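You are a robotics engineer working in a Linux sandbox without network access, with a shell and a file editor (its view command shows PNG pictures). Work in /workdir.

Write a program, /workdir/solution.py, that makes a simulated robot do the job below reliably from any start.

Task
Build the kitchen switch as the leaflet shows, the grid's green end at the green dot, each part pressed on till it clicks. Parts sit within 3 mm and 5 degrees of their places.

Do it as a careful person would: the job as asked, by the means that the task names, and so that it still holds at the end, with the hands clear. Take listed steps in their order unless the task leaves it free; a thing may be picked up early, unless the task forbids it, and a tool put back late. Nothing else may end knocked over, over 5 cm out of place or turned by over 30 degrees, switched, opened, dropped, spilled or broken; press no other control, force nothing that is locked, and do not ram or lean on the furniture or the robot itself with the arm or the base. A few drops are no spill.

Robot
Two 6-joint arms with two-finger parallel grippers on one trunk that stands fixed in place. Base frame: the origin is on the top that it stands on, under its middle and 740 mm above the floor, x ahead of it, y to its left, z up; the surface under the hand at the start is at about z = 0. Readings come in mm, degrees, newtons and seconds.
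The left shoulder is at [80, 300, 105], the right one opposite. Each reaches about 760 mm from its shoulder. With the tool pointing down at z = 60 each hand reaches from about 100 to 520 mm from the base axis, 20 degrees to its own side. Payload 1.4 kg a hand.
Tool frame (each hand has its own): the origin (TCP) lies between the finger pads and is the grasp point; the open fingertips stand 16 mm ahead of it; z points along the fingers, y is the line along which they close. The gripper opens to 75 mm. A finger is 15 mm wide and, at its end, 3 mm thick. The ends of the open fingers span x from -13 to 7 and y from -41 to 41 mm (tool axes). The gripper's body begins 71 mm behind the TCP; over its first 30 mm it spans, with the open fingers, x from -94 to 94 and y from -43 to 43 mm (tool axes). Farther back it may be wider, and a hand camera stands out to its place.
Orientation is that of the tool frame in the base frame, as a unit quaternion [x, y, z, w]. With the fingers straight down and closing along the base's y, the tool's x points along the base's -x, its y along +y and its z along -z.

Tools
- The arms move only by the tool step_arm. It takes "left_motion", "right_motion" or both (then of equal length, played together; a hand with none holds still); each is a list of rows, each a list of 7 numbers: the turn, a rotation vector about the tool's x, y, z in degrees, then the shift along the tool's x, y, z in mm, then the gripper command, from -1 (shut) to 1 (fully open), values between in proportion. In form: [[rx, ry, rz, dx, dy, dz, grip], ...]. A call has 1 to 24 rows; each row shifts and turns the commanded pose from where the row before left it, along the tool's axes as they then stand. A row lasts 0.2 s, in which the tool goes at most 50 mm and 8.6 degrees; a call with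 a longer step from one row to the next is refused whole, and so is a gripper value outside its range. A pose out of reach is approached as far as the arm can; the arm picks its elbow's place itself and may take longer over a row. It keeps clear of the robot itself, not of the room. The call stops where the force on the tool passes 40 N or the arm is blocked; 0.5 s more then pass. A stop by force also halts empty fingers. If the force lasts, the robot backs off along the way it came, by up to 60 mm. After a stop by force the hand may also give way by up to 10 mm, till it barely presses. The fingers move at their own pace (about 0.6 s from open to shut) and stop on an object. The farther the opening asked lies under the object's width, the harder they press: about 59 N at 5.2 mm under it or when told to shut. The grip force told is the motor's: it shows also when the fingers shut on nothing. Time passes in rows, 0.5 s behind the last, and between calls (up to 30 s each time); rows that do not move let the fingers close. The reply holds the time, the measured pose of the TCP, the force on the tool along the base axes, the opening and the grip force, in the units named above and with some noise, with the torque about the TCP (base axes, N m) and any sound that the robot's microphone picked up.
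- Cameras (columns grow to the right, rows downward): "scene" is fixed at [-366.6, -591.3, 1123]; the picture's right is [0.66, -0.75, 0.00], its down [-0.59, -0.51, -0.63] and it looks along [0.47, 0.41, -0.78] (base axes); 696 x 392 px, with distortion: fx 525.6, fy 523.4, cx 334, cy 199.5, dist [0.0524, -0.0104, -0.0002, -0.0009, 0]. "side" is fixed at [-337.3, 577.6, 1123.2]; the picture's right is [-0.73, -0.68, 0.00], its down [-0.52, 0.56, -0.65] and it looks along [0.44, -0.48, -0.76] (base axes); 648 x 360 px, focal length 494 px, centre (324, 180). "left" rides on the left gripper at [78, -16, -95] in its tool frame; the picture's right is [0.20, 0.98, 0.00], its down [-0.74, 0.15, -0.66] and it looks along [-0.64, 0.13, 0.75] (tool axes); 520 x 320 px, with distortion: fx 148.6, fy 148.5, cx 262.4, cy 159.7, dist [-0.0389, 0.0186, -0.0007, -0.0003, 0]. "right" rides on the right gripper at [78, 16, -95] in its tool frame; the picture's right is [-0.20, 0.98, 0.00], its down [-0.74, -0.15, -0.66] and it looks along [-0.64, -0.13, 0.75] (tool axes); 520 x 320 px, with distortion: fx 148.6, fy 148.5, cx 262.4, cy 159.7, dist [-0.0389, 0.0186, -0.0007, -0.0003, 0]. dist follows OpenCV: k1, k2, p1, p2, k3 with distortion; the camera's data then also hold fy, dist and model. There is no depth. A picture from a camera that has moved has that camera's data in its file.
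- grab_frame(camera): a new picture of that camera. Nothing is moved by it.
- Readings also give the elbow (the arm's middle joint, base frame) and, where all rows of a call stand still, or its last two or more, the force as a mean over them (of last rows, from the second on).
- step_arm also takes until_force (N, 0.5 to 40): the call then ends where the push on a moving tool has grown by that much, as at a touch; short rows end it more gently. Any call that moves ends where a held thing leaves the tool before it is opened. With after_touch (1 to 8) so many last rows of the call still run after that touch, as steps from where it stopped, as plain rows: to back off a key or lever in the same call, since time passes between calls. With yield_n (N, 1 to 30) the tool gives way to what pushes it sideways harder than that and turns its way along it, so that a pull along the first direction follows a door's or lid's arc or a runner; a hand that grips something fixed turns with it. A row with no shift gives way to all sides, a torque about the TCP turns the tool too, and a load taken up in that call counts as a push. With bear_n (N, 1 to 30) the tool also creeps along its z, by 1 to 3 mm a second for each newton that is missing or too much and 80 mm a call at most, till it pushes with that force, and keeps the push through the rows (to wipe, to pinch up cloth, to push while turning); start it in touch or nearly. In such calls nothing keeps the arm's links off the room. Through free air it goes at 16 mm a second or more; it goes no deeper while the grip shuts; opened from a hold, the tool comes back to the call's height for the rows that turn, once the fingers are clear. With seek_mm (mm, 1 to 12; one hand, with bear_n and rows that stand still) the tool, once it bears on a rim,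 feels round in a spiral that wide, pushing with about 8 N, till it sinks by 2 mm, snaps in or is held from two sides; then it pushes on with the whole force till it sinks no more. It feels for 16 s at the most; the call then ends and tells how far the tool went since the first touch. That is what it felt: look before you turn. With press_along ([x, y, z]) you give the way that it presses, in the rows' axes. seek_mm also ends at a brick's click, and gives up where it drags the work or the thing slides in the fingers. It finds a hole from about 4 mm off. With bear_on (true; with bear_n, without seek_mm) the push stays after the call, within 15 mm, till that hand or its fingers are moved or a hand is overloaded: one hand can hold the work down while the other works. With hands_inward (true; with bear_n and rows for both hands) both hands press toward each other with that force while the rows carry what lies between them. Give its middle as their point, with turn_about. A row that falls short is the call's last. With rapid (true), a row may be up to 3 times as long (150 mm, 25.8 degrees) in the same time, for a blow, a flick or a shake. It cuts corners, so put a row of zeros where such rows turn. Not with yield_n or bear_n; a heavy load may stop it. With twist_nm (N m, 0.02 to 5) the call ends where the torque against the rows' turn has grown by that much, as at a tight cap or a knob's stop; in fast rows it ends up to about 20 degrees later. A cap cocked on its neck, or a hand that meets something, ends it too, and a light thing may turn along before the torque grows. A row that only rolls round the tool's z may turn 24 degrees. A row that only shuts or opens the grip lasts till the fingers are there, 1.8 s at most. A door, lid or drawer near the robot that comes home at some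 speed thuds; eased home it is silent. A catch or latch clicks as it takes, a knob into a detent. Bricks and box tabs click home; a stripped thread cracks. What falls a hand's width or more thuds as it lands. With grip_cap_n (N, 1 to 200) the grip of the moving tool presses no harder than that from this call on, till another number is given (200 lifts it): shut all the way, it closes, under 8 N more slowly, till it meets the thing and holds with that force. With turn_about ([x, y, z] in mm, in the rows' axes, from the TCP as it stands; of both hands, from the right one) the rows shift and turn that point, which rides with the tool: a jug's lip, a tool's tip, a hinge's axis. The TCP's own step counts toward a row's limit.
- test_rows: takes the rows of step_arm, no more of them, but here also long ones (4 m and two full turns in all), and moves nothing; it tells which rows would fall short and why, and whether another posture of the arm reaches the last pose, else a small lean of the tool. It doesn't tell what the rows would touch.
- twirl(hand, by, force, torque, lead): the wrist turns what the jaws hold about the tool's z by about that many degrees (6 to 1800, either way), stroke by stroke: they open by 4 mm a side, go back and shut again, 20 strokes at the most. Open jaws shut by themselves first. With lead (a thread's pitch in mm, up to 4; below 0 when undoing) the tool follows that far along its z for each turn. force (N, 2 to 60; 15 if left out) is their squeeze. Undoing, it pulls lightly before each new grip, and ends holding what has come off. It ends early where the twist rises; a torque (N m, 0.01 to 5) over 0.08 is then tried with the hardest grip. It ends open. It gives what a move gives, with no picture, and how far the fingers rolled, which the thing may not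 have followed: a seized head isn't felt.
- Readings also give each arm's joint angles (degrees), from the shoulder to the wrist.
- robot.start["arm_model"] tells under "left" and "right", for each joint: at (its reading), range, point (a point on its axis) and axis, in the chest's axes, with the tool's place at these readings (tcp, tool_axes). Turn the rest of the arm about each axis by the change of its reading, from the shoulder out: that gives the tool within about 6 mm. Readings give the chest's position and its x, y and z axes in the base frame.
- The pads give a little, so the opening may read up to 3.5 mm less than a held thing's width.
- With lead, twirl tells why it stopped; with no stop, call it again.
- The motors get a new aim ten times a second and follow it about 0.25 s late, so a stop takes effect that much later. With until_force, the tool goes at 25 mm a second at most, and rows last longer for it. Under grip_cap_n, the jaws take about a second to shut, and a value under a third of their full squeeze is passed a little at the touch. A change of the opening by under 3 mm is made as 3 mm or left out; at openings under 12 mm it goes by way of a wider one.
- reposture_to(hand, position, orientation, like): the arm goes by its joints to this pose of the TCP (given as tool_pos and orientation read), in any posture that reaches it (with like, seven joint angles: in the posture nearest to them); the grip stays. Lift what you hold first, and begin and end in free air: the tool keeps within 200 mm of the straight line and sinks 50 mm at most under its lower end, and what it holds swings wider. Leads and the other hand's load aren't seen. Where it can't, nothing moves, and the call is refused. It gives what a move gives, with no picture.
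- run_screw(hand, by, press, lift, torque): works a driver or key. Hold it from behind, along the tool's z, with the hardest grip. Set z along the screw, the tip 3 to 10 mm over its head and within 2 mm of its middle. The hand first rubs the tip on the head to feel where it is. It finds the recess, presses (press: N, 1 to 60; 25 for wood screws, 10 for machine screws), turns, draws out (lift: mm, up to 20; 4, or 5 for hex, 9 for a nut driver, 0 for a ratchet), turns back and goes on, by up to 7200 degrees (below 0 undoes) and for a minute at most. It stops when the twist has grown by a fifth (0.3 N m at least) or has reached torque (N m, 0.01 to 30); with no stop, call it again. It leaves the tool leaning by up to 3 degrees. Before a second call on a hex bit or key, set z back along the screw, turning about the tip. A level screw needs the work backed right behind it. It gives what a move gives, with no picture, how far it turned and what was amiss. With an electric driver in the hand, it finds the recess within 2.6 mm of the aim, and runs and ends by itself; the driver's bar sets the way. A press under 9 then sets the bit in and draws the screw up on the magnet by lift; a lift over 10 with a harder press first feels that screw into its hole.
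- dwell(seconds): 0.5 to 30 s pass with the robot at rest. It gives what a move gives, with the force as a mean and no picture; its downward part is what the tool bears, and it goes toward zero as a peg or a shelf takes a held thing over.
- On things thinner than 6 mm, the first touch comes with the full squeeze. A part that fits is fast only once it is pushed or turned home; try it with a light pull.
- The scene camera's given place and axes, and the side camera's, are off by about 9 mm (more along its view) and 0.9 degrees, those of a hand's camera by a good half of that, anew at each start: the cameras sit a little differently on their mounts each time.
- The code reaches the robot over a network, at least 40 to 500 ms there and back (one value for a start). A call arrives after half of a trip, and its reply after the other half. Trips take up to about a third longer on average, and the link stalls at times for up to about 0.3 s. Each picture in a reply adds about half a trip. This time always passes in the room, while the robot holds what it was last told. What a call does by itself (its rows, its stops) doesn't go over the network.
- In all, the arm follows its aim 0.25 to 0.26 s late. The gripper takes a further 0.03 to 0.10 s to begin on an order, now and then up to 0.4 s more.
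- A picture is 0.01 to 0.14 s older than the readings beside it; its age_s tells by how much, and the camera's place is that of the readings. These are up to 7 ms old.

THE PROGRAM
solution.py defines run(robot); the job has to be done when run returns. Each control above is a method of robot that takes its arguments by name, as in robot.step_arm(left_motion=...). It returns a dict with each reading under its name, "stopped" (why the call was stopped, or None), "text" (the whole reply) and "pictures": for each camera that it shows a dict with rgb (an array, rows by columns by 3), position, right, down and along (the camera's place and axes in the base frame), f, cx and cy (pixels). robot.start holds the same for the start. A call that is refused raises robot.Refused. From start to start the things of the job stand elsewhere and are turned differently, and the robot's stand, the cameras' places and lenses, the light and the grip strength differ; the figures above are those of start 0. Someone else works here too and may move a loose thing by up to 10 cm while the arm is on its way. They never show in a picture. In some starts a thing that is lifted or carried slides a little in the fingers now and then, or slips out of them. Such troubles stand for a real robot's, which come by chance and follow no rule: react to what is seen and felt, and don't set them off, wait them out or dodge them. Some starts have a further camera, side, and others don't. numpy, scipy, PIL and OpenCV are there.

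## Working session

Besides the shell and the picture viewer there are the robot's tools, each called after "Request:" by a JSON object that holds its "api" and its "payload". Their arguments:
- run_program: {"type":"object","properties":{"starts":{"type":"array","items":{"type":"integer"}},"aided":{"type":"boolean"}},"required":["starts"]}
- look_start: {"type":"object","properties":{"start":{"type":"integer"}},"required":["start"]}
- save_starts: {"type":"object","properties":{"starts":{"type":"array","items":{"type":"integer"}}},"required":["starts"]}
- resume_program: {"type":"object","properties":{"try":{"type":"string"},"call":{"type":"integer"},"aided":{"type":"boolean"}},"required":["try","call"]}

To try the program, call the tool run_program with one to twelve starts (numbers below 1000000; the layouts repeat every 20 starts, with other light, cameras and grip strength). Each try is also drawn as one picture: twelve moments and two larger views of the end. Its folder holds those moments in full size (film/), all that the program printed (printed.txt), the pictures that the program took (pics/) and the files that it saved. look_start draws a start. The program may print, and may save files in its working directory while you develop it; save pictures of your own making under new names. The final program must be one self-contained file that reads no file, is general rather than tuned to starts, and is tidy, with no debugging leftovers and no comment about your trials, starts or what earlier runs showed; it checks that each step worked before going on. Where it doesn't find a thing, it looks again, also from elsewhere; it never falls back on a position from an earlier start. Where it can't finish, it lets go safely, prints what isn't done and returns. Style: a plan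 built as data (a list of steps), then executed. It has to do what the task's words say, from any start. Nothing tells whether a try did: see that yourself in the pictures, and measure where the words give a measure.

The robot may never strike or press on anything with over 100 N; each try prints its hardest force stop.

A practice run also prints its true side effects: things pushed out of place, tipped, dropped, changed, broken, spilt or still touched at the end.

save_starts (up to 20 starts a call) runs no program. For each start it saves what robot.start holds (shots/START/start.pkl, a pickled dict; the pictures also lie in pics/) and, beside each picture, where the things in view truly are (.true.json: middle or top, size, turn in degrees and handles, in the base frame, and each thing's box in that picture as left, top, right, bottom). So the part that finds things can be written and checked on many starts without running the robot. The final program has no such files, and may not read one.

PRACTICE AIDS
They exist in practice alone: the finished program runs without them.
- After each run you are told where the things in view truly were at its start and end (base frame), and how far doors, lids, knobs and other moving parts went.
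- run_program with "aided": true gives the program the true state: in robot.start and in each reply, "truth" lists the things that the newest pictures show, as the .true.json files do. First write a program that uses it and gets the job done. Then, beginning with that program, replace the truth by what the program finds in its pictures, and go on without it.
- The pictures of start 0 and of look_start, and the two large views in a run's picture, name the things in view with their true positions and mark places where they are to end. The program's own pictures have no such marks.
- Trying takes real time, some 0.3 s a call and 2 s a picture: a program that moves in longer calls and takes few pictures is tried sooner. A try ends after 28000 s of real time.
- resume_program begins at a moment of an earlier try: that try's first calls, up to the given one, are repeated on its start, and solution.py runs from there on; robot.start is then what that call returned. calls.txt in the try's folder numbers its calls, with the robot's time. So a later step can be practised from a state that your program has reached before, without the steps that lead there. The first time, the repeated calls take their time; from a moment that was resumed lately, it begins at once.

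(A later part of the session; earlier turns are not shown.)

Request:
{"api": "run_program", "payload": {"starts": [6,12,13,3,1,0,2], "aided": true}}

```text
start 6: the program ran to its end; ended at 1161 s after 400 calls; force stops 0; side effects: none; picture: runs/016_start6/film.png
truly, at the start (base frame, mm): switch mounting block middle [249.0, -115.0, 23.0], turned -30.0 degrees; switch grid middle [364.0, 132.0, 19.0], turned -94.0 degrees; dimmer module middle [341.0, -484.0, 19.0], turned -104.0 degrees; black switch module middle [299.0, -399.0, 20.0], turned 134.0 degrees; red switch module middle [373.0, -295.0, 20.0], turned 110.0 degrees; fuse module middle [412.0, -486.0, 17.0], turned -78.0 degrees; switch cover plate middle [279.0, 222.0, 16.0], turned 92.0 degrees; fuse carrier middle [420.0, -405.0, 16.0], turned 101.0 degrees; dimmer knob middle [225.0, -257.0, 10.0], turned -178.0 degrees; switch module board middle [319.0, -377.0, 13.0], turned -89.0 degrees; switch leaflet middle [583.0, -222.0, 133.0], turned -93.0 degrees; switch frame board middle [314.0, 135.0, 9.0], turned -94.0 degrees
truly, at the end (base frame, mm): switch mounting block middle [260.0, -334.0, 23.0], turned 16.0 degrees; switch grid middle [260.0, -334.0, 47.0], turned 17.0 degrees; dimmer module middle [417.0, -581.0, 19.0], turned -81.0 degrees; black switch module middle [347.0, -517.0, 20.0], turned 155.0 degrees; red switch module middle [384.0, -395.0, 20.0], turned 120.0 degrees; fuse module middle [479.0, -558.0, 17.0], turned -68.0 degrees; switch cover plate middle [337.0, 160.0, 7.0], turned -170.0 degrees; fuse carrier middle [462.0, -479.0, 16.0], turned 122.0 degrees; dimmer knob middle [229.0, -425.0, 10.0], turned -160.0 degrees; switch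 frame board middle [357.0, 379.0, 9.0], turned 22.0 degrees; switch module board middle [358.0, -490.0, 13.0], turned -68.0 degrees; switch leaflet middle [583.0, -222.0, 133.0], turned -93.0 degrees
fit grid: the block has moved
fit dimmer: the dimmer is no longer where it was
fit dimmer: the dimmer is no longer where it was
fit dimmer: there is no way to take the dimmer
fit dimmer: there is no way to take the dimmer
fit dimmer: there is no way to take the dimmer
fit dimmer: there is no way to take the dimmer
fit dimmer: there is no way to take the dimmer
fit dimmer: the dimmer is no longer where it was
fit dimmer: there is no way to take the dimmer
fit dimmer: there is no way to take the dimmer
FAILED Step(action='fit', subject='dimmer', attempts=10)
cpu 193 calls 400

start 12: the program ran to its end; ended at 1788 s after 756 calls; force stops 0; side effects: none; picture: runs/016_start12/film.png
truly, at the start (base frame, mm): switch mounting block middle [258.0, 59.0, 23.0], turned -79.0 degrees; switch grid middle [381.0, 284.0, 18.0], turned 79.0 degrees; dimmer module middle [334.0, -195.0, 21.0], turned -156.0 degrees; black switch module middle [425.0, -175.0, 20.0], turned -88.0 degrees; red switch module middle [308.0, -124.0, 20.0], turned 169.0 degrees; fuse module middle [249.0, -175.0, 20.0], turned 43.0 degrees; switch cover plate middle [237.0, 378.0, 16.0], turned 84.0 degrees; fuse carrier middle [379.0, -111.0, 16.0], turned 170.0 degrees; dimmer knob middle [320.0, -298.0, 10.0], turned 45.0 degrees; switch frame board middle [320.0, 331.0, 9.0], turned -92.0 degrees; switch module board middle [330.0, -180.0, 13.0], turned -90.0 degrees; switch leaflet middle [600.0, 99.0, 133.0], turned -88.0 degrees
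truly, at the end (base frame, mm): switch mounting block middle [258.0, 59.0, 23.0], turned -79.0 degrees; switch grid middle [258.0, 59.0, 47.0], turned -79.0 degrees; dimmer module middle [251.0, 95.0, 53.0], turned -79.0 degrees; black switch module middle [255.0, 71.0, 49.0], turned -79.0 degrees; red switch module middle [260.0, 47.0, 49.0], turned -79.0 degrees; fuse module middle [264.0, 23.0, 48.0], turned -79.0 degrees; switch cover plate middle [258.0, 59.0, 52.0], turned -79.0 degrees; fuse carrier middle [265.0, 23.0, 64.0], turned -78.0 degrees; dimmer knob middle [251.0, 95.0, 75.0], turned 154.0 degrees; switch frame board middle [320.0, 331.0, 9.0], turned -92.0 degrees; switch module board middle [330.0, -180.0, 13.0], turned -90.0 degrees; switch leaflet middle [600.0, 99.0, 133.0], turned -88.0 degrees
fit black switch: the right arm can't reach that far
fit black switch: the right arm can't reach that far
fit black switch: the right arm can't reach that far
cpu 206 calls 756

start 13: the program ran to its end; ended at 4973 s after 1710 calls; force stops 0; side effects: grid board left tipped; picture: runs/016_start13/film.png
truly, at the start (base frame, mm): switch mounting block middle [258.0, 47.0, 23.0], turned -164.0 degrees; switch grid middle [396.0, 324.0, 19.0], turned -96.0 degrees; dimmer module middle [313.0, -242.0, 21.0], turned 28.0 degrees; black switch module middle [237.0, -107.0, 20.0], turned -92.0 degrees; red switch module middle [315.0, -181.0, 20.0], turned -66.0 degrees; fuse module middle [416.0, -294.0, 16.0], turned -87.0 degrees; switch cover plate middle [265.0, 348.0, 16.0], turned -13.0 degrees; fuse carrier middle [240.0, -153.0, 16.0], turned 7.0 degrees; dimmer knob middle [368.0, -68.0, 10.0], turned -171.0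 degrees; switch frame board middle [346.0, 330.0, 9.0], turned -96.0 degrees; switch module board middle [320.0, -185.0, 13.0], turned -87.0 degrees; switch leaflet middle [603.0, 123.0, 133.0], turned -91.0 degrees
truly, at the end (base frame, mm): switch mounting block middle [179.0, -35.0, 23.0], turned -165.0 degrees; switch grid middle [210.0, 116.0, 22.0], turned 128.0 degrees; dimmer module middle [286.0, -256.0, 21.0], turned 35.0 degrees; black switch module middle [236.0, -116.0, 20.0], turned -90.0 degrees; red switch module middle [316.0, -187.0, 20.0], turned -64.0 degrees; fuse module middle [419.0, -297.0, 16.0], turned -90.0 degrees; switch cover plate middle [94.0, 167.0, 7.0], turned -142.0 degrees; fuse carrier middle [240.0, -161.0, 16.0], turned 9.0 degrees; dimmer knob middle [368.0, -68.0, 10.0], turned -171.0 degrees; switch module board middle [321.0, -191.0, 13.0], turned -85.0 degrees; switch frame board middle [170.0, 87.0, 36.0], turned 128.0 degrees; switch leaflet middle [603.0, 123.0, 133.0], turned -91.0 degrees
fit grid: the grid slipped out of the fingers
fit grid: the grid wasn't found
fit grid: the grid wasn't found
fit grid: the grid wasn't found
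fit grid: the grid is no longer where it was
fit grid: the grid is no longer where it was
fit grid: the grid is no longer where it was
fit grid: the grid is no longer where it was
fit grid: the grid is no longer where it was
fit grid: the grid is no longer where it was
FAILED Step(action='fit', subject='grid', attempts=10)
cpu 742 calls 1710

start 3: the program ran to its end; ended at 1755 s after 734 calls; force stops 0; side effects: none; picture: runs/016_start3/film.png
truly, at the start (base frame, mm): switch mounting block middle [244.0, 11.0, 23.0], turned 180.0 degrees; switch grid middle [343.0, 311.0, 18.0], turned -73.0 degrees; dimmer module middle [378.0, -324.0, 21.0], turned 11.0 degrees; black switch module middle [289.0, -254.0, 20.0], turned 172.0 degrees; red switch module middle [254.0, -197.0, 20.0], turned -69.0 degrees; fuse module middle [317.0, -321.0, 20.0], turned -18.0 degrees; switch cover plate middle [191.0, 242.0, 16.0], turned 54.0 degrees; fuse carrier middle [280.0, -158.0, 16.0], turned -86.0 degrees; dimmer knob middle [226.0, -142.0, 17.0], turned -17.0 degrees; switch frame board middle [292.0, 269.0, 9.0], turned -94.0 degrees; switch module board middle [288.0, -237.0, 13.0], turned -87.0 degrees; switch leaflet middle [548.0, 11.0, 133.0], turned -92.0 degrees
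truly, at the end (base frame, mm): switch mounting block middle [244.0, 11.0, 23.0], turned 180.0 degrees; switch grid middle [244.0, 11.0, 47.0], turned 180.0 degrees; dimmer module middle [281.0, 11.0, 53.0], turned 180.0 degrees; black switch module middle [256.0, 11.0, 49.0], turned 180.0 degrees; red switch module middle [232.0, 11.0, 49.0], turned -1.0 degrees; fuse module middle [207.0, 11.0, 48.0], turned 0.0 degrees; switch cover plate middle [244.0, 11.0, 52.0], turned 180.0 degrees; fuse carrier middle [207.0, 11.0, 64.0], turned -180.0 degrees; dimmer knob middle [281.0, 11.0, 75.0], turned -80.0 degrees; switch frame board middle [292.0, 269.0, 9.0], turned -94.0 degrees; switch module board middle [289.0, -237.0, 13.0], turned -86.0 degrees
cpu 179 calls 734

start 1: the program ran to its end; ended at 2386 s after 888 calls; force stops 0; side effects: none; picture: runs/016_start1/film.png
truly, at the start (base frame, mm): switch mounting block middle [244.0, -83.0, 23.0], turned 154.0 degrees; switch grid middle [388.0, 257.0, 16.0], turned 71.0 degrees; dimmer module middle [227.0, -416.0, 21.0], turned -19.0 degrees; black switch module middle [433.0, -424.0, 20.0], turned -98.0 degrees; red switch module middle [425.0, -290.0, 20.0], turned 41.0 degrees; fuse module middle [327.0, -432.0, 20.0], turned -123.0 degrees; switch cover plate middle [221.0, 241.0, 16.0], turned 44.0 degrees; fuse carrier middle [276.0, -352.0, 16.0], turned 166.0 degrees; dimmer knob middle [222.0, -314.0, 17.0], turned 29.0 degrees; switch module board middle [331.0, -337.0, 13.0], turned -90.0 degrees; switch frame board middle [292.0, 212.0, 9.0], turned -84.0 degrees; switch leaflet middle [561.0, 8.0, 133.0], turned -88.0 degrees
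truly, at the end (base frame, mm): switch mounting block middle [212.0, -61.0, 23.0], turned 154.0 degrees; switch grid middle [212.0, -61.0, 47.0], turned 154.0 degrees; dimmer module middle [245.0, -77.0, 53.0], turned 155.0 degrees; black switch module middle [223.0, -66.0, 49.0], turned 154.0 degrees; red switch module middle [201.0, -56.0, 49.0], turned 154.0 degrees; fuse module middle [178.0, -45.0, 48.0], turned -26.0 degrees; switch cover plate middle [212.0, -61.0, 52.0], turned -25.0 degrees; fuse carrier middle [178.0, -45.0, 64.0], turned -26.0 degrees; dimmer knob middle [245.0, -77.0, 75.0], turned 116.0 degrees; switch module board middle [331.0, -337.0, 13.0], turned -90.0 degrees; switch frame board middle [292.0, 212.0, 9.0], turned -84.0 degrees
fit dimmer: the fingers didn't get round the dimmer
fit dimmer: the fingers didn't get round the dimmer
fit black switch: there is no way to take the black switch
fit fuse module: there is no way to take the fuse module
fit fuse module: the fuse module slipped out of the fingers
fit knob: the fingers didn't get round the knob
fit knob: the fingers didn't get round the knob
fit knob: the fingers didn't get round the knob
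cpu 222 calls 888

start 0: the program ran to its end; ended at 1244 s after 493 calls; force stops 0; side effects: none; picture: runs/016_start0/film.png
truly, at the start (base frame, mm): switch mounting block middle [295.0, -37.0, 23.0], turned -43.0 degrees; switch grid middle [424.0, 296.0, 17.0], turned -108.0 degrees; dimmer module middle [266.0, -375.0, 21.0], turned 112.0 degrees; black switch module middle [319.0, -360.0, 20.0], turned -7.0 degrees; red switch module middle [227.0, -316.0, 20.0], turned -164.0 degrees; fuse module middle [436.0, -293.0, 20.0], turned -44.0 degrees; switch cover plate middle [263.0, 181.0, 16.0], turned -4.0 degrees; fuse carrier middle [418.0, -340.0, 16.0], turned -111.0 degrees; dimmer knob middle [397.0, -390.0, 12.0], turned -150.0 degrees; switch module board middle [330.0, -280.0, 13.0], turned -90.0 degrees; switch frame board middle [340.0, 233.0, 9.0], turned -87.0 degrees; switch leaflet middle [583.0, -17.0, 133.0], turned -91.0 degrees
truly, at the end (base frame, mm): switch mounting block middle [295.0, -37.0, 23.0], turned -43.0 degrees; switch grid middle [295.0, -37.0, 47.0], turned -42.0 degrees; dimmer module middle [268.0, -12.0, 53.0], turned 137.0 degrees; black switch module middle [286.0, -29.0, 49.0], turned -43.0 degrees; red switch module middle [304.0, -45.0, 49.0], turned 137.0 degrees; fuse module middle [322.0, -62.0, 48.0], turned 137.0 degrees; switch cover plate middle [263.0, 181.0, 16.0], turned -4.0 degrees; fuse carrier middle [418.0, -340.0, 16.0], turned -111.0 degrees; dimmer knob middle [397.0, -390.0, 12.0], turned -150.0 degrees; switch module board middle [330.0, -280.0, 13.0], turned -90.0 degrees; switch frame board middle [340.0, 233.0, 9.0], turned -87.0 degrees
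fit red switch: the red switch is no longer where it was
fit fuse module: there is no way to take the fuse module
fit fuse module: the fuse module can't be seen from close by
fit fuse module: the fuse module can't be seen from close by
fit fuse module: the fuse module can't be seen from close by
fit fuse module: the fuse module can't be seen from close by
fit fuse module: the fuse module can't be seen from close by
fit fuse module: the fuse module can't be seen from close by
fit fuse module: the fuse module can't be seen from close by
fit fuse module: the fuse module can't be seen from close by
fit fuse module: the fuse module can't be seen from close by
FAILED Step(action='fit', subject='fuse module', attempts=10)
cpu 155 calls 493

start 2: the program ran to its end; ended at 1889 s after 746 calls; force stops 0; side effects: none; picture: runs/016_start2/film.png
truly, at the start (base frame, mm): switch mounting block middle [346.0, 111.0, 23.0], turned -9.0 degrees; switch grid middle [418.0, 374.0, 17.0], turned -92.0 degrees; dimmer module middle [264.0, -121.0, 21.0], turned 62.0 degrees; black switch module middle [235.0, -271.0, 20.0], turned 15.0 degrees; red switch module middle [405.0, -124.0, 20.0], turned -98.0 degrees; fuse module middle [426.0, -209.0, 20.0], turned 163.0 degrees; switch cover plate middle [248.0, 391.0, 16.0], turned 141.0 degrees; fuse carrier middle [376.0, -278.0, 16.0], turned 87.0 degrees; dimmer knob middle [279.0, -235.0, 17.0], turned 158.0 degrees; switch frame board middle [331.0, 344.0, 9.0], turned -77.0 degrees; switch module board middle [333.0, -192.0, 13.0], turned -94.0 degrees; switch leaflet middle [594.0, 55.0, 133.0], turned -91.0 degrees
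truly, at the end (base frame, mm): switch mounting block middle [346.0, 111.0, 23.0], turned -9.0 degrees; switch grid middle [346.0, 111.0, 47.0], turned -9.0 degrees; dimmer module middle [310.0, 117.0, 53.0], turned 171.0 degrees; black switch module middle [334.0, 113.0, 49.0], turned 171.0 degrees; red switch module middle [358.0, 109.0, 49.0], turned 171.0 degrees; fuse module middle [382.0, 105.0, 48.0], turned 170.0 degrees; switch cover plate middle [346.0, 111.0, 52.0], turned -9.0 degrees; fuse carrier middle [382.0, 105.0, 64.0], turned 171.0 degrees; dimmer knob middle [310.0, 117.0, 75.0], turned -3.0 degrees; switch frame board middle [331.0, 344.0, 9.0], turned -77.0 degrees; switch module board middle [333.0, -192.0, 13.0], turned -94.0 degrees; switch leaflet middle [594.0, 56.0, 133.0], turned -91.0 degrees
fit fuse module: the fuse module slipped out of the fingers
cpu 201 calls 746
```

```bash
cd /workdir
dev/n 016 6 95 175 "land|slip" | cut -c1-140 | head -60; echo; dev/n 016 13 100 165 "land|slip" | cut -c1-140 | head -40; ls runs/016_start6/film
```

```text
 117 board 0.29683951833064437
 117 leaflet 0.2762191700374503
 117 recognised grid 0.34 (([354.83, 133.36, 19.63]), 0)
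 117 recognised cover 0.55 (([269.33, 224.03, 16.98]), 1)
 117 recognised dimmer 0.18 (([332.8 , -482.33, 20.3]), 62)
 117 recognised black switch 0.29 (([290.67, -397.9 , 20.08]), 87)
 117 recognised red switch 0.34 (([364.36, -293.17, 21.2]), 87)
 117 recognised fuse module 0.16 (([405.68, -486.11, 16.13]), 65)
 117 recognised fuse carrier 0.34 (([412.4 , -403.32, 16.27]), 78)
 117 recognised knob 0.47 (([215.96, -256.23, 12.25]), 94)
 117 STEP fit grid
 126 recognised grid 0.38 (([354.92, 133.71, 19.15]), 0)
 126 HOME? grid 0.38 273.3 -27.4 63.2 False 0
 126 plan 1.26 l+0(z12 o64) l+0(z40 o64)
 129 spot 0.51 1.00 [-0.37 0.32 0.42 0.57 0.72 0.15]
 134 spot 0.54 1.00 [-0.33 0.29 0.29 -0.21 0.38 0.04]
 134 miss [-0.07 -1.34 -1.45]
 135 opening 47.0 48.1
 137 grasp 0.46 0.92 [-0.01 -0.2 -0.12 -0.28 -0.12 -0.04] 47.0
 137 plan 0.55 l-7(z48 o64) l+0(z40 o64)
 139 grasp 0.45 0.91 [-0.21 -0.5 -0.5 -0.6 0.41 -0.85] 47.0
 139 block 0.02 [-1.97 2.48 -0.92 0.04 -0.08 -0.31]
 158 refind block 0.37 [120.27 -182.37 0.16 -0.18 0.07 46.58]
 158 TROUBLE the block has moved
 158 STEP fit grid
 158 plan 2.18 l+4(z59 o64) l+0(z0 o64) r+0(z0 o64) r+0(z40 o64)
 162 grasp 0.33 0.91 [-0.04 -0.42 -0.68 0.17 0.04 -0.8] 47.0
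 164 put down [-0.01 0.6 -1.53 0.37 0.06 0.03] -1.5315114523437536

 111 board 0.3936100782787605
 111 leaflet 0.6941815634762263
 111 recognised grid 0.51 (([398.73, 321.27, 20.03]), 0)
 111 recognised cover 0.46 (([267.69, 346.9 , 17.34]), 0)
 111 recognised dimmer 0.05 None
 111 recognised black switch 0.34 (([231.85, -106.99, 19.73]), 86)
 111 recognised red switch 0.32 (([308.67, -183.78, 21.3]), 87)
 111 recognised fuse module 0.39 (([407.86, -298.02, 18.13]), 82)
 111 recognised fuse carrier 0.41 (([234.09, -153.66, 16.6]), 78)
 111 recognised knob 0.25 (([503.81, -80.58, 14.33]), 72)
 111 STEP fit grid
 121 recognised grid 0.35 (([398.49, 321.54, 20.39]), 1)
 121 HOME? grid 0.35 310.5 -26.2 68.0 False 0
 121 plan 1.09 l+0(z13 o64) l+0(z40 o64)
 125 spot 0.34 0.91 [-0.36 0.23 -0.73 1.64 -0.09 0.1]
 130 spot 0.28 0.91 [-0.23 0.14 -0.27 0.37 0.05 -0.02]
 130 miss [-0.24 -0.98 0.16]
 131 opening 47.1 48.1
 133 grasp 0.29 0.86 [0.42 0.03 0.04 -1.1 0.13 -0.19] 47.1
 133 plan 0.50 l+9(z52 o64) l-1(z40 o64)
 135 grasp 0.03 0.88 [-0.03 0.5 0.21 -1.03 -0. 0.64] 47.3
 135 block 0.03 [-1.65 0.43 0.42 0.12 -0.38 0.07]
 143 >> stopped in row 11 (left hand): the held thing left the tool; the commanded pose is now the measured one
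 144 STEP fit grid
 163 refind block 0.23 [97.77 57.8 -0. 0.11 -0.15 -0.77]
 163 recognised grid 0.02 None
 163 recognised dimmer 0.06 None
00_0s.png
01_43s.png
02_74s.png
03_126s.png
04_190s.png
05_244s.png
06_362s.png
07_457s.png
08_639s.png
09_909s.png
10_1013s.png
11_1161s.png
```

View /workdir/runs/016_start6/film.png

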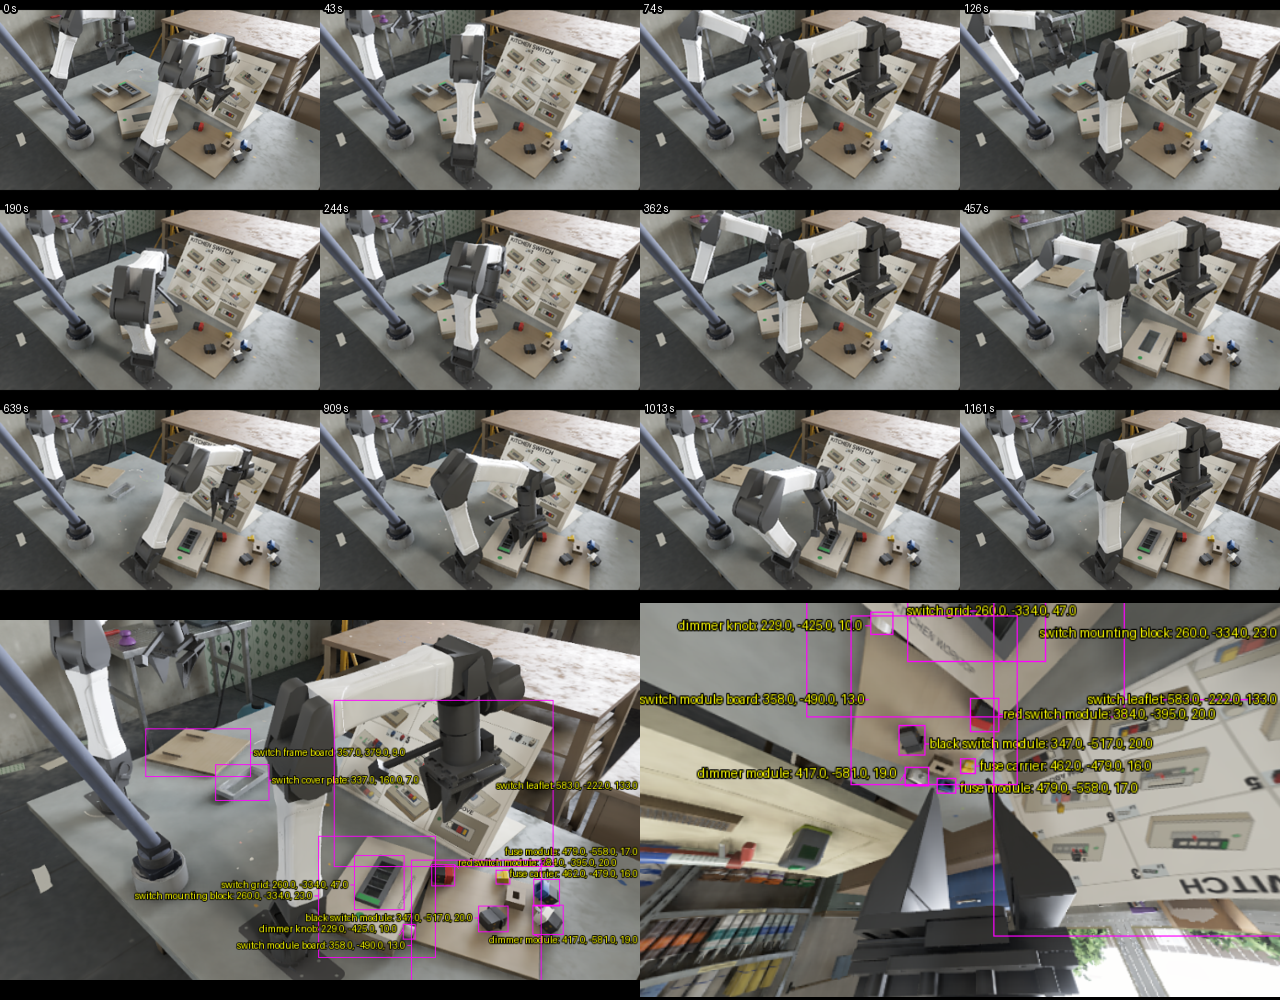

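```bash
cd /workdir; wc -l src/*.py; ls runs | tail -30; ls dev
```

```text
    88 src/s10_parts.py
   241 src/s11_plan.py
   154 src/s12_scout.py
   269 src/s13_fit.py
    55 src/s14_job.py
   155 src/s1_geo.py
   129 src/s2_solid.py
    86 src/s3_models.py
   142 src/s4_view.py
   121 src/s5_search.py
   330 src/s6_arm.py
   155 src/s7_room.py
   128 src/s8_calib.py
   116 src/s9_survey.py
  2169 total
009_start10
009_start13
009_start15
009_start3
009_start4
009_start7
009_start8
010_start0
010_start3
011_start0
011_start3
012_start1
012_start4
013_start1
013_start4
014_start1
014_start10
014_start13
014_start3
014_start7
014_start8
015_start10
015_start8
016_start0
016_start1
016_start12
016_start13
016_start2
016_start3
016_start6
__pycache__
base.py
brd.pkl
brd.py
build.py
c1.py
c1_0.pkl
c1_1.pkl
c1_11.pkl
c1_14.pkl
c1_16.pkl
c1_19.pkl
c1_2.pkl
c1_3.pkl
c1_4.pkl
c1_5.pkl
c1_6.pkl
c1_9.pkl
c2.py
c3.py
c4.py
c5.py
c9.py
cal1.pkl
cal1.py
cal10.pkl
cal10.py
cal11.py
cal2.pkl
cal2.py
cal3.py
cal4.py
cal5.py
cal6.pkl
cal6.py
cal7.py
cal8.py
cal9.pkl
cal9.py
collect1.py
collect2.py
dbg.py
devsol.py
dims.py
fake.py
fing.py
fing2.pkl
fing2.py
fmed.pkl
fobs.pkl
g1.py
k1.py
kin0.py
l1.py
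live.py
m.py
n
off.py
p1.py
p1_1.pkl
p1_10.pkl
p1_13.pkl
p1_3.pkl
p1_4.pkl
p1_7.pkl
p1_8.pkl
p2.py
p3.py
p4.py
p5.py
par
probe.py
q1.py
q2.py
r1.py
r2.py
shim.py
st.py
sum
t1.py
t2.py
t3.py
t4.py
v1.py
vis.py
```

```bash
cd /workdir; cat src/s1_geo.py src/s2_solid.py src/s3_models.py
```

```text
"""Builds the kitchen switch of the leaflet on its mounting block.

Each arm first calibrates itself on the block and on its own fingers. Things are found by
fitting solid models to the edges in the hand cameras' pictures. Every part is then carried
to its place in one or more planned grasps, set in by eye and pressed till it clicks.
Lengths are in mm, angles in degrees, poses are 4 x 4 matrices.
"""
import copy
import itertools
from collections import namedtuple
from functools import cached_property, lru_cache

import cv2
import numpy as np
from scipy.linalg import block_diag, eigh
from scipy.spatial import ConvexHull

# ------------------------------------------------------------------------------- geometry

UP = np.array([0.0, 0.0, 1.0])
DOWNWARD = np.diag([-1.0, 1.0, -1.0, 1.0])


def unit(v):
    return np.asarray(v, float) / np.linalg.norm(v)


def shift(x, y, z):
    pose = np.eye(4)
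    pose[:3, 3] = x, y, z
    return pose


def turn(x, y, z):
    """The pose that turns by a rotation vector."""
    pose = np.eye(4)
    pose[:3, :3] = cv2.Rodrigues(np.radians([float(x), y, z]))[0]
    return pose


def inv(pose):
    out = np.eye(4)
    out[:3, :3] = pose[:3, :3].T
    out[:3, 3] = -pose[:3, 3] @ pose[:3, :3]
    return out


def apply(pose, points):
    return np.asarray(points, float) @ pose[:3, :3].T + pose[:3, 3]


def twist(x, about=(0, 0, 0)):
    """The pose that shifts a point by x[:3] and turns about it by x[3:]."""
    pose = turn(*x[3:])
    pose[:3, 3] = x[:3] + np.asarray(about) - pose[:3, :3] @ about
    return pose


def untwist(pose, about=(0, 0, 0)):
    r = pose[:3, :3]
    sine = np.array([r[2, 1] - r[1, 2], r[0, 2] - r[2, 0], r[1, 0] - r[0, 1]]) / 2
    angle = np.arctan2(np.linalg.norm(sine), (np.trace(r) - 1) / 2)
    vector = sine / np.sinc(angle / np.pi) if angle < 3 else cv2.Rodrigues(r)[0].ravel()
    return np.concatenate([apply(pose, about) - about, np.degrees(vector)])


def apart(a, b, about=(0, 0, 0)):
    """Distance and angle between two poses."""
    x = untwist(inv(a) @ b, about)
    return np.linalg.norm(x[:3]), np.linalg.norm(x[3:])


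def bearing(v):
    return np.degrees(np.arctan2(v[1], v[0]))


def angle_between(a, b):
    return np.degrees(np.arccos(np.clip(unit(a) @ unit(b), -1, 1)))


def spread(*sigmas):
    """The information matrix of independent errors."""
    return np.diag(1 / np.square(np.array(sigmas, float)))


# ----------------------------------------------------------------------------- kinematics

SIDES = {"left": 1, "right": -1}
JOINT_LOW = np.array([-148.0, -88, 2, -88, 2, -118])
JOINT_HIGH = np.array([173.0, 118, 175, 88, 178, 118])
UPPER_ARM, FOREARM, WRIST = 264.0, (245.0, 0.0, 60.0), 74.0
HAND = shift(166.3, 0, -44) @ turn(0, 90, 0)
LINK_MASSES = ((0.0, (0, 0, 0)), (1.2, (0, 0, 132)), (1.0, (122, 0, 50)),
               (0.45, (60, 0, 50)), (0.4, (35, 0, 0)), (0.7, (86, 0, -6)))


def shoulder(side):
    return np.array([60.0, 300.0 * side, 105.0])


def joint_axes(side):
    return np.array([(0, 0, -side), (0, 1, 0), (0, 1, 0), (0, 1, 0), (0, 0, side), (-side, 0, 0)])


def links(side, q):
    """The frames of the six links."""
    origins = (shoulder(side), (20, 0, 0), (0, 0, UPPER_ARM), FOREARM, (WRIST, 0, 0), (0, 0, 0))
    frames = [np.eye(4)]
    for origin, axis, angle in zip(origins, joint_axes(side), q - np.array([0, 0, 90, 0, 90, 0])):
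        step = turn(*axis * angle)
        step[:3, 3] = origin
        frames.append(frames[-1] @ step)
    return np.array(frames[1:])


def forward(side, q):
    return links(side, q)[-1] @ HAND


def inverse(side, tool):
    """The joint angles for a tool pose; NaN where it is out of reach."""
    hand = tool @ inv(HAND)
    wrist = hand[:3, 3] - shoulder(side)
    swing = bearing(wrist)
    r = (turn(0, 0, -swing) @ hand)[:3, :3]
    pitch, yaw = np.arctan2(-r[2, 0], r[0, 0]), np.arcsin(np.clip(r[1, 0], -1, 1))
    out = np.hypot(*wrist[:2]) - 20 - WRIST * np.cos(pitch)
    up = wrist[2] + WRIST * np.sin(pitch)
    span = np.hypot(out, up)
    cosine = (UPPER_ARM ** 2 + span ** 2 - np.dot(FOREARM, FOREARM)) / (2 * UPPER_ARM * span)
    if abs(cosine) > 1:
        return np.full(6, np.nan)
    lift = np.arctan2(out, up) - np.arccos(cosine)
    fore = (np.arctan2(UPPER_ARM * np.cos(lift) - up, out - UPPER_ARM * np.sin(lift))
            + np.arctan2(FOREARM[2], FOREARM[0]))
    roll = np.arctan2(-r[1, 2], r[1, 1])
    return np.degrees([-side * np.radians(swing), lift, fore - lift + np.pi / 2, pitch - fore,
                       np.pi / 2 + side * yaw, -side * roll])


def joint_room(q):
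    """How far the nearest joint is from its limit."""
    return np.nan_to_num(np.minimum(q - JOINT_LOW, JOINT_HIGH - q).min(), nan=-99)


def world_axes(side, frames):
    return np.einsum("nij,nj->ni", frames[:, :3, :3], joint_axes(side))


def gravity_torques(side, q):
    frames = links(side, q)
    masses = np.array([mass for mass, _ in LINK_MASSES])
    centres = np.array([apply(frame, at) for frame, (_, at) in zip(frames, LINK_MASSES)])
    levers = [masses[j:] @ (centres[j:] - frames[j, :3, 3]) for j in range(6)]
    return (world_axes(side, frames) * np.cross(levers, -0.00981 * UP)).sum(1)
from s1_geo import *  # DEV


# --------------------------------------------------------------------------- solid models

class Solid:
    """A convex piece of one colour."""

    def __init__(self, paint, points):
        points = np.asarray(points, float)
        hull = ConvexHull(points)
        _, first = np.unique(hull.equations.round(4) + 0.0, axis=0, return_index=True)
        self.paint, self.planes, self.corners = paint, hull.equations[first], points[hull.vertices]

    def placed(self, pose):
        return Solid(self.paint, apply(pose, self.corners))

    def edges(self):
        """Both ends of each edge and the normals of the faces that meet in it."""
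        on = np.abs(self.corners @ self.planes[:, :3].T + self.planes[:, 3]) < 1e-3
        for i, j in zip(*np.nonzero(np.triu(on.astype(int) @ on.T >= 2, 1))):
            first, second = self.planes[on[i] & on[j]][:2, :3]
            yield self.corners[i], self.corners[j], first, second


def loft(paint, *levels, at=(0, 0)):
    """A piece with a rectangle (length, width, height) at each level."""
    return Solid(paint, [(at[0] + a * x / 2, at[1] + b * y / 2, z)
                         for x, y, z in levels for a in (-1, 1) for b in (-1, 1)])


def box(paint, x, y, low, high, at=(0, 0)):
    return loft(paint, (x, y, low), (x, y, high), at=at)


def drum(paint, *levels, at=(0, 0), sides=20):
    """A round piece with a (diameter, height) at each level."""
    angles = np.arange(sides) * 2 * np.pi / sides
    return Solid(paint, [(at[0] + d / 2 * np.cos(a), at[1] + d / 2 * np.sin(a), z)
                         for d, z in levels for a in angles])


def ring(paint, outer, inner, low, high):
    """Four walls round a rectangular opening."""
    (x, y), (u, v) = outer, inner
    return ([box(paint, x, (y - v) / 2, low, high, (0, k * (y + v) / 4)) for k in (-1, 1)]
            + [box(paint, (x - u) / 2, v, low, high, (k * (x + u) / 4, 0)) for k in (-1, 1)])


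class Shape:
    """A thing made of convex pieces, alike in `folds` turns about z; its edges are sampled every `step` mm."""

    def __init__(self, solids, step, folds=1):
        self.solids, self.step = solids, step
        self.symmetries = [turn(0, 0, 360 * i / folds) for i in range(folds)]
        self.paints = np.array([solid.paint for solid in solids])
        self.planes = np.vstack([solid.planes for solid in solids]).astype(np.float32)
        self.first = np.cumsum([0] + [len(solid.planes) for solid in solids[:-1]])
        self.corners = np.vstack([solid.corners for solid in solids])
        self.size = np.ptp(self.corners, axis=0)
        self.middle = self.corners.min(0) + self.size / 2
        self.radius = np.linalg.norm(self.corners - self.middle, axis=1).max()

    @cached_property
    def hull(self):
        return Shape([Solid("", self.corners)], self.step)

    def heights(self, points):
        return np.asarray(points, np.float32) @ self.planes[:, :3].T + self.planes[:, 3]

    def gaps(self, points):
        """The distance of each point from each piece (never too large; below zero inside)."""
        return np.maximum.reduceat(self.heights(points), self.first, axis=-1)

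    def crossings(self, start, end):
        """How far along each line it enters each piece; infinite where it doesn't."""
        a, b = self.heights(start) + 0.04, self.heights(end) + 0.04
        t = a / np.where(np.abs(a - b) < 1e-6, 1e-6, a - b)
        enter = np.maximum.reduceat(np.where(a > 0, np.where(b > 0, 2, t), 0), self.first, axis=-1)
        leave = np.minimum.reduceat(np.where(b > 0, t, 1), self.first, axis=-1)
        return np.where(enter < leave, enter, np.inf)

    def hides(self, points, eye):
        return np.isfinite(self.crossings(points, eye)).any(-1)

    @cached_property
    def lines(self):
        """Points on the edges: place, direction, both normals, roundness and weight."""
        rows = []
        for solid in self.solids:
            for a, b, first, second in solid.edges():
                length = np.linalg.norm(b - a)
                count = max(1, round(length / self.step))
                rows += [[*(a + (b - a) * t), *(b - a) / length, *first, *second, length / count]
                         for t in (np.arange(count) + 0.5) / count if length > 0.5]
        *vectors, length = np.split(np.array(rows), [3, 6, 9, 12], axis=1)
        place, along, first, second = vectors
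        angles = np.radians(np.arange(7, 360, 15))[:, None, None]
        gaps = self.gaps(place + 0.3 * (first * np.cos(angles) + np.cross(along, first) * np.sin(angles)))
        around = np.where(gaps.min(-1) < 1e-4, self.paints[gaps.argmin(-1)], "").T
        filled = (around != "").mean(1)
        two_tone = np.array([len(set(paints) - {""}) > 1 for paints in around])
        rounded = (first * second).sum(1) > 0.93
        _, once = np.unique((place * 2 + 0.137).round(), axis=0, return_index=True)
        keep = (filled < 1) & (two_tone | rounded | (filled != 0.5)) & np.isin(np.arange(len(place)), once)
        weight = length[:, 0] * np.where(two_tone | (filled <= 0.5), 1, 0.4)
        return [column[keep] for column in (place, along, first, second, rounded, weight)]

    def outline(self, eye):
        """Place, direction and weight of the edge points that can be seen from the eye."""
        place, along, first, second, rounded, weight = self.lines
        sight = eye - place
        seen = ~rounded | ((sight * first).sum(1) * (sight * second).sum(1) < 0)
        seen[seen] = ~self.hides(place[seen], eye)
        return place[seen], along[seen], weight[seen]

    def patches(self, eye):
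        """Spots of the surface that the eye sees, and their paints."""
        across = np.linalg.svd([eye - self.middle])[2][1:]
        steps = np.arange(-self.radius, self.radius, 1.5 * self.step)
        rays = 2 * (self.middle + np.stack(np.meshgrid(steps, steps), axis=-1).reshape(-1, 2) @ across - eye)
        reach = self.crossings(eye, eye + rays)
        hit = np.isfinite(reach.min(1))
        return eye + rays[hit] * reach.min(1)[hit, None], self.paints[reach[hit].argmin(1)]

    def mismatch(self, a, b):
        """How far the corners lie apart between two poses, symmetry aside."""
        corners = apply(inv(a) @ b, self.corners)
        return min(np.linalg.norm(apply(pose, self.corners) - corners, axis=1).max() for pose in self.symmetries)
from s2_solid import *  # DEV


BOARD_TOP, BLOCK_TOP = 9.0, 45.0

BLOCK = Shape(ring("beige", (230, 140), (117.6, 45.6), 32, BLOCK_TOP) + ring("wood", (230, 140), (117.6, 45.6), 0, 32)
              + ring("grey", (117.6, 45.6), (111.6, 39.6), 0, BLOCK_TOP) + [box("grey", 111.6, 39.6, 0, 9)]
              + [drum("green", (15.6, BLOCK_TOP), (15.6, BLOCK_TOP + 0.1), at=(-92, 0))], 3)
MODULE_BOARD = Shape([box("wood", 200, 220, 1, BOARD_TOP)]
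                     + [wall.placed(shift(55, 50, 0)) for wall in ring("wood", (32, 40), (10.6, 18.4), BOARD_TOP, 25)], 3)
FRAME_BOARD = Shape([box("wood", 200, 220, 1, BOARD_TOP)]
                    + [box("wood", 8, 60, BOARD_TOP, 17, (k * 55.4, 45)) for k in (-1, 1)], 3)
LEAFLET = Shape([Solid("white", [(x, y + thick, z) for x in (-210, 210) for y, z in ((0, 0), (143, 264)) for thick in (0, 3)])], 6)


def module(paint, top):
    """A module, its origin under its flange."""
    return Shape([loft("dark", (16.8, 23.8, -23.85), (21.1, 28.1, -18.9), (21.1, 28.1, 0)), box(paint, 22.8, 37.5, 0, 2.3)] + top, 1.5, 2)


HEAD, HEAD_TOP, PITCH = (22.8, 29.7), 13.3, 24.5
WINDOWS = (3 * PITCH + 21.6, 28.5)
DIMMER = module("white", [box("white", *HEAD, 2.3, HEAD_TOP), drum("metal", (5.8, HEAD_TOP), (5.8, 21.2), (2.6, 24), sides=18)])
BLACK_SWITCH, RED_SWITCH = (module(paint, [box(paint, *HEAD, 2.3, HEAD_TOP), box(paint, 15.8, 23.8, HEAD_TOP, 15.8)])
                            for paint in ("dark", "red"))
FUSE_MODULE = module("blue", ring("blue", HEAD, (10.2, 18.4), 2.3, HEAD_TOP))
CARRIER = Shape([box("yellow", 14.4, 23.7, 0, 8.2), loft("yellow", (5.8, 14.3, -14.8), (9.7, 18.2, -11.8), (9.7, 18.2, 0))], 1.2, 2)
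KNOB = Shape([drum("white", (21.1, 0), (21.1, 15.6), sides=24)], 1.5, 24)
GRID = Shape(ring("grey", (127, 48.1), WINDOWS, 0, 8) + ring("grey", (111, 39), WINDOWS, -5, 0)
             + [box("grey", PITCH - 21.6, WINDOWS[1], -3.5, 8, (k * PITCH, 0)) for k in (-1, 0, 1)]
             + [box("green", 12.8, 40, 8, 8.1, (-57, 0))], 2.5)
COVER = Shape(ring("white", (146.2, 58.4), (97.5, 30.7), 11.6, 13.6) + ring("white", (146.2, 58.4), (140, 52), 0, 11.6), 2.5, 2)

# The hand, in the tool's frame. A finger's levels: z, far x, inner y and outer y beyond half the opening.
FINGER = np.array([(15.5, -1, -0.85, 3.1), (6.8, -11.4, -0.25, 4.1), (-11.2, -29.6, 0.95, 7.5),
                   (-53.3, -68, 3.8, 25.4), (-75, -94, 5.3, 25.4)])
FINGER_FRONT = 5.8
FINGER_BACK = np.array([(16, -5), (6.8, -12), (-11.2, -30), (-41, -58), (-53, -94)])
MOUNTS = {1: shift(78, -16, -94.5) @ turn(-34.35, -28, 74.7), -1: shift(78, 16, -94.5) @ turn(-29.5, -36.3, 96.85)}
FULL_OPENING = 75.0


def finger_back(z):
    """The far x up to which a finger may touch things."""
    return np.interp(-z, -FINGER_BACK[:, 0], FINGER_BACK[:, 1])


def finger_solids(opening, levels, grown=0.0):
    return [Solid("dark", [(x, k * (opening / 2 + y), z + grown) for z, back, inner, outer in pair
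                           for x in (back - grown, FINGER_FRONT + grown) for y in (inner - grown, outer + grown)])
            for k in (-1, 1) for pair in zip(levels, levels[1:])]


@lru_cache(maxsize=8)
def finger_outline(opening):
    """The fingers with only those edges that their own camera sees well."""
    shape = Shape(finger_solids(opening, FINGER[:-1]), 2)
    place, along = shape.lines[:2]
    keep = ((place[:, 0] > -5) | (place[:, 2] > -36)) & ((np.abs(along[:, 2]) > 0.3) | (place[:, 2] > 12))
    shape.lines = [column[keep] for column in shape.lines]
    return shape


@lru_cache(maxsize=64)
def hand_blind(opening, grown):
    """What of the hand blocks its camera's sight."""
    return Shape(finger_solids(opening, FINGER, grown) + [box("dark", 104, 150, -200, -68, (-42, 0))], 9)


@lru_cache(maxsize=256)
def hand_balls(side, opening):
    """Balls (x, y, z, radius) that cover the hand, with more to spare far from its tip."""
    balls = []
    for z in (16, 13, 10, 6.5, 3, -1, -5, -10, -16, -23, -31, -41, -53, -65, -75):
        inner, outer = (np.interp(-z, -FINGER[:, 0], FINGER[:, i]) for i in (2, 3))
        count = 2 + int((FINGER_FRONT - finger_back(z)) / (6 - min(z, 0) / 5))
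        balls += [(x, k * (opening / 2 + y), z, 0) for x in np.linspace(finger_back(z), FINGER_FRONT + 0.5, count)
                  for y in (max(inner, 0), outer) for k in (-1, 1)]
    balls += [(x, y, z, 4) for x in (-90, -74, -58) for y in np.linspace(-40, 40, 7) for z in (-57, -70)]
    balls += [(x, y, -86, 16) for x in np.linspace(-78, -2, 5) for y in np.linspace(-32, 32, 4)]
    balls += [(-44, 0, z, 36) for z in (-115, -140, -165)]
    camera = MOUNTS[side][:3, 3]
    balls += [(*camera, 19)] + [(*camera + (np.array([-15, 0, -125]) - camera) * t, 9) for t in (0.3, 0.45, 0.6, 0.8)]
    balls = np.array(balls)
    balls[:, 3] += 0.025 * np.linalg.norm(balls[:, :3] - (0, 0, 10), axis=1)
    return balls
```

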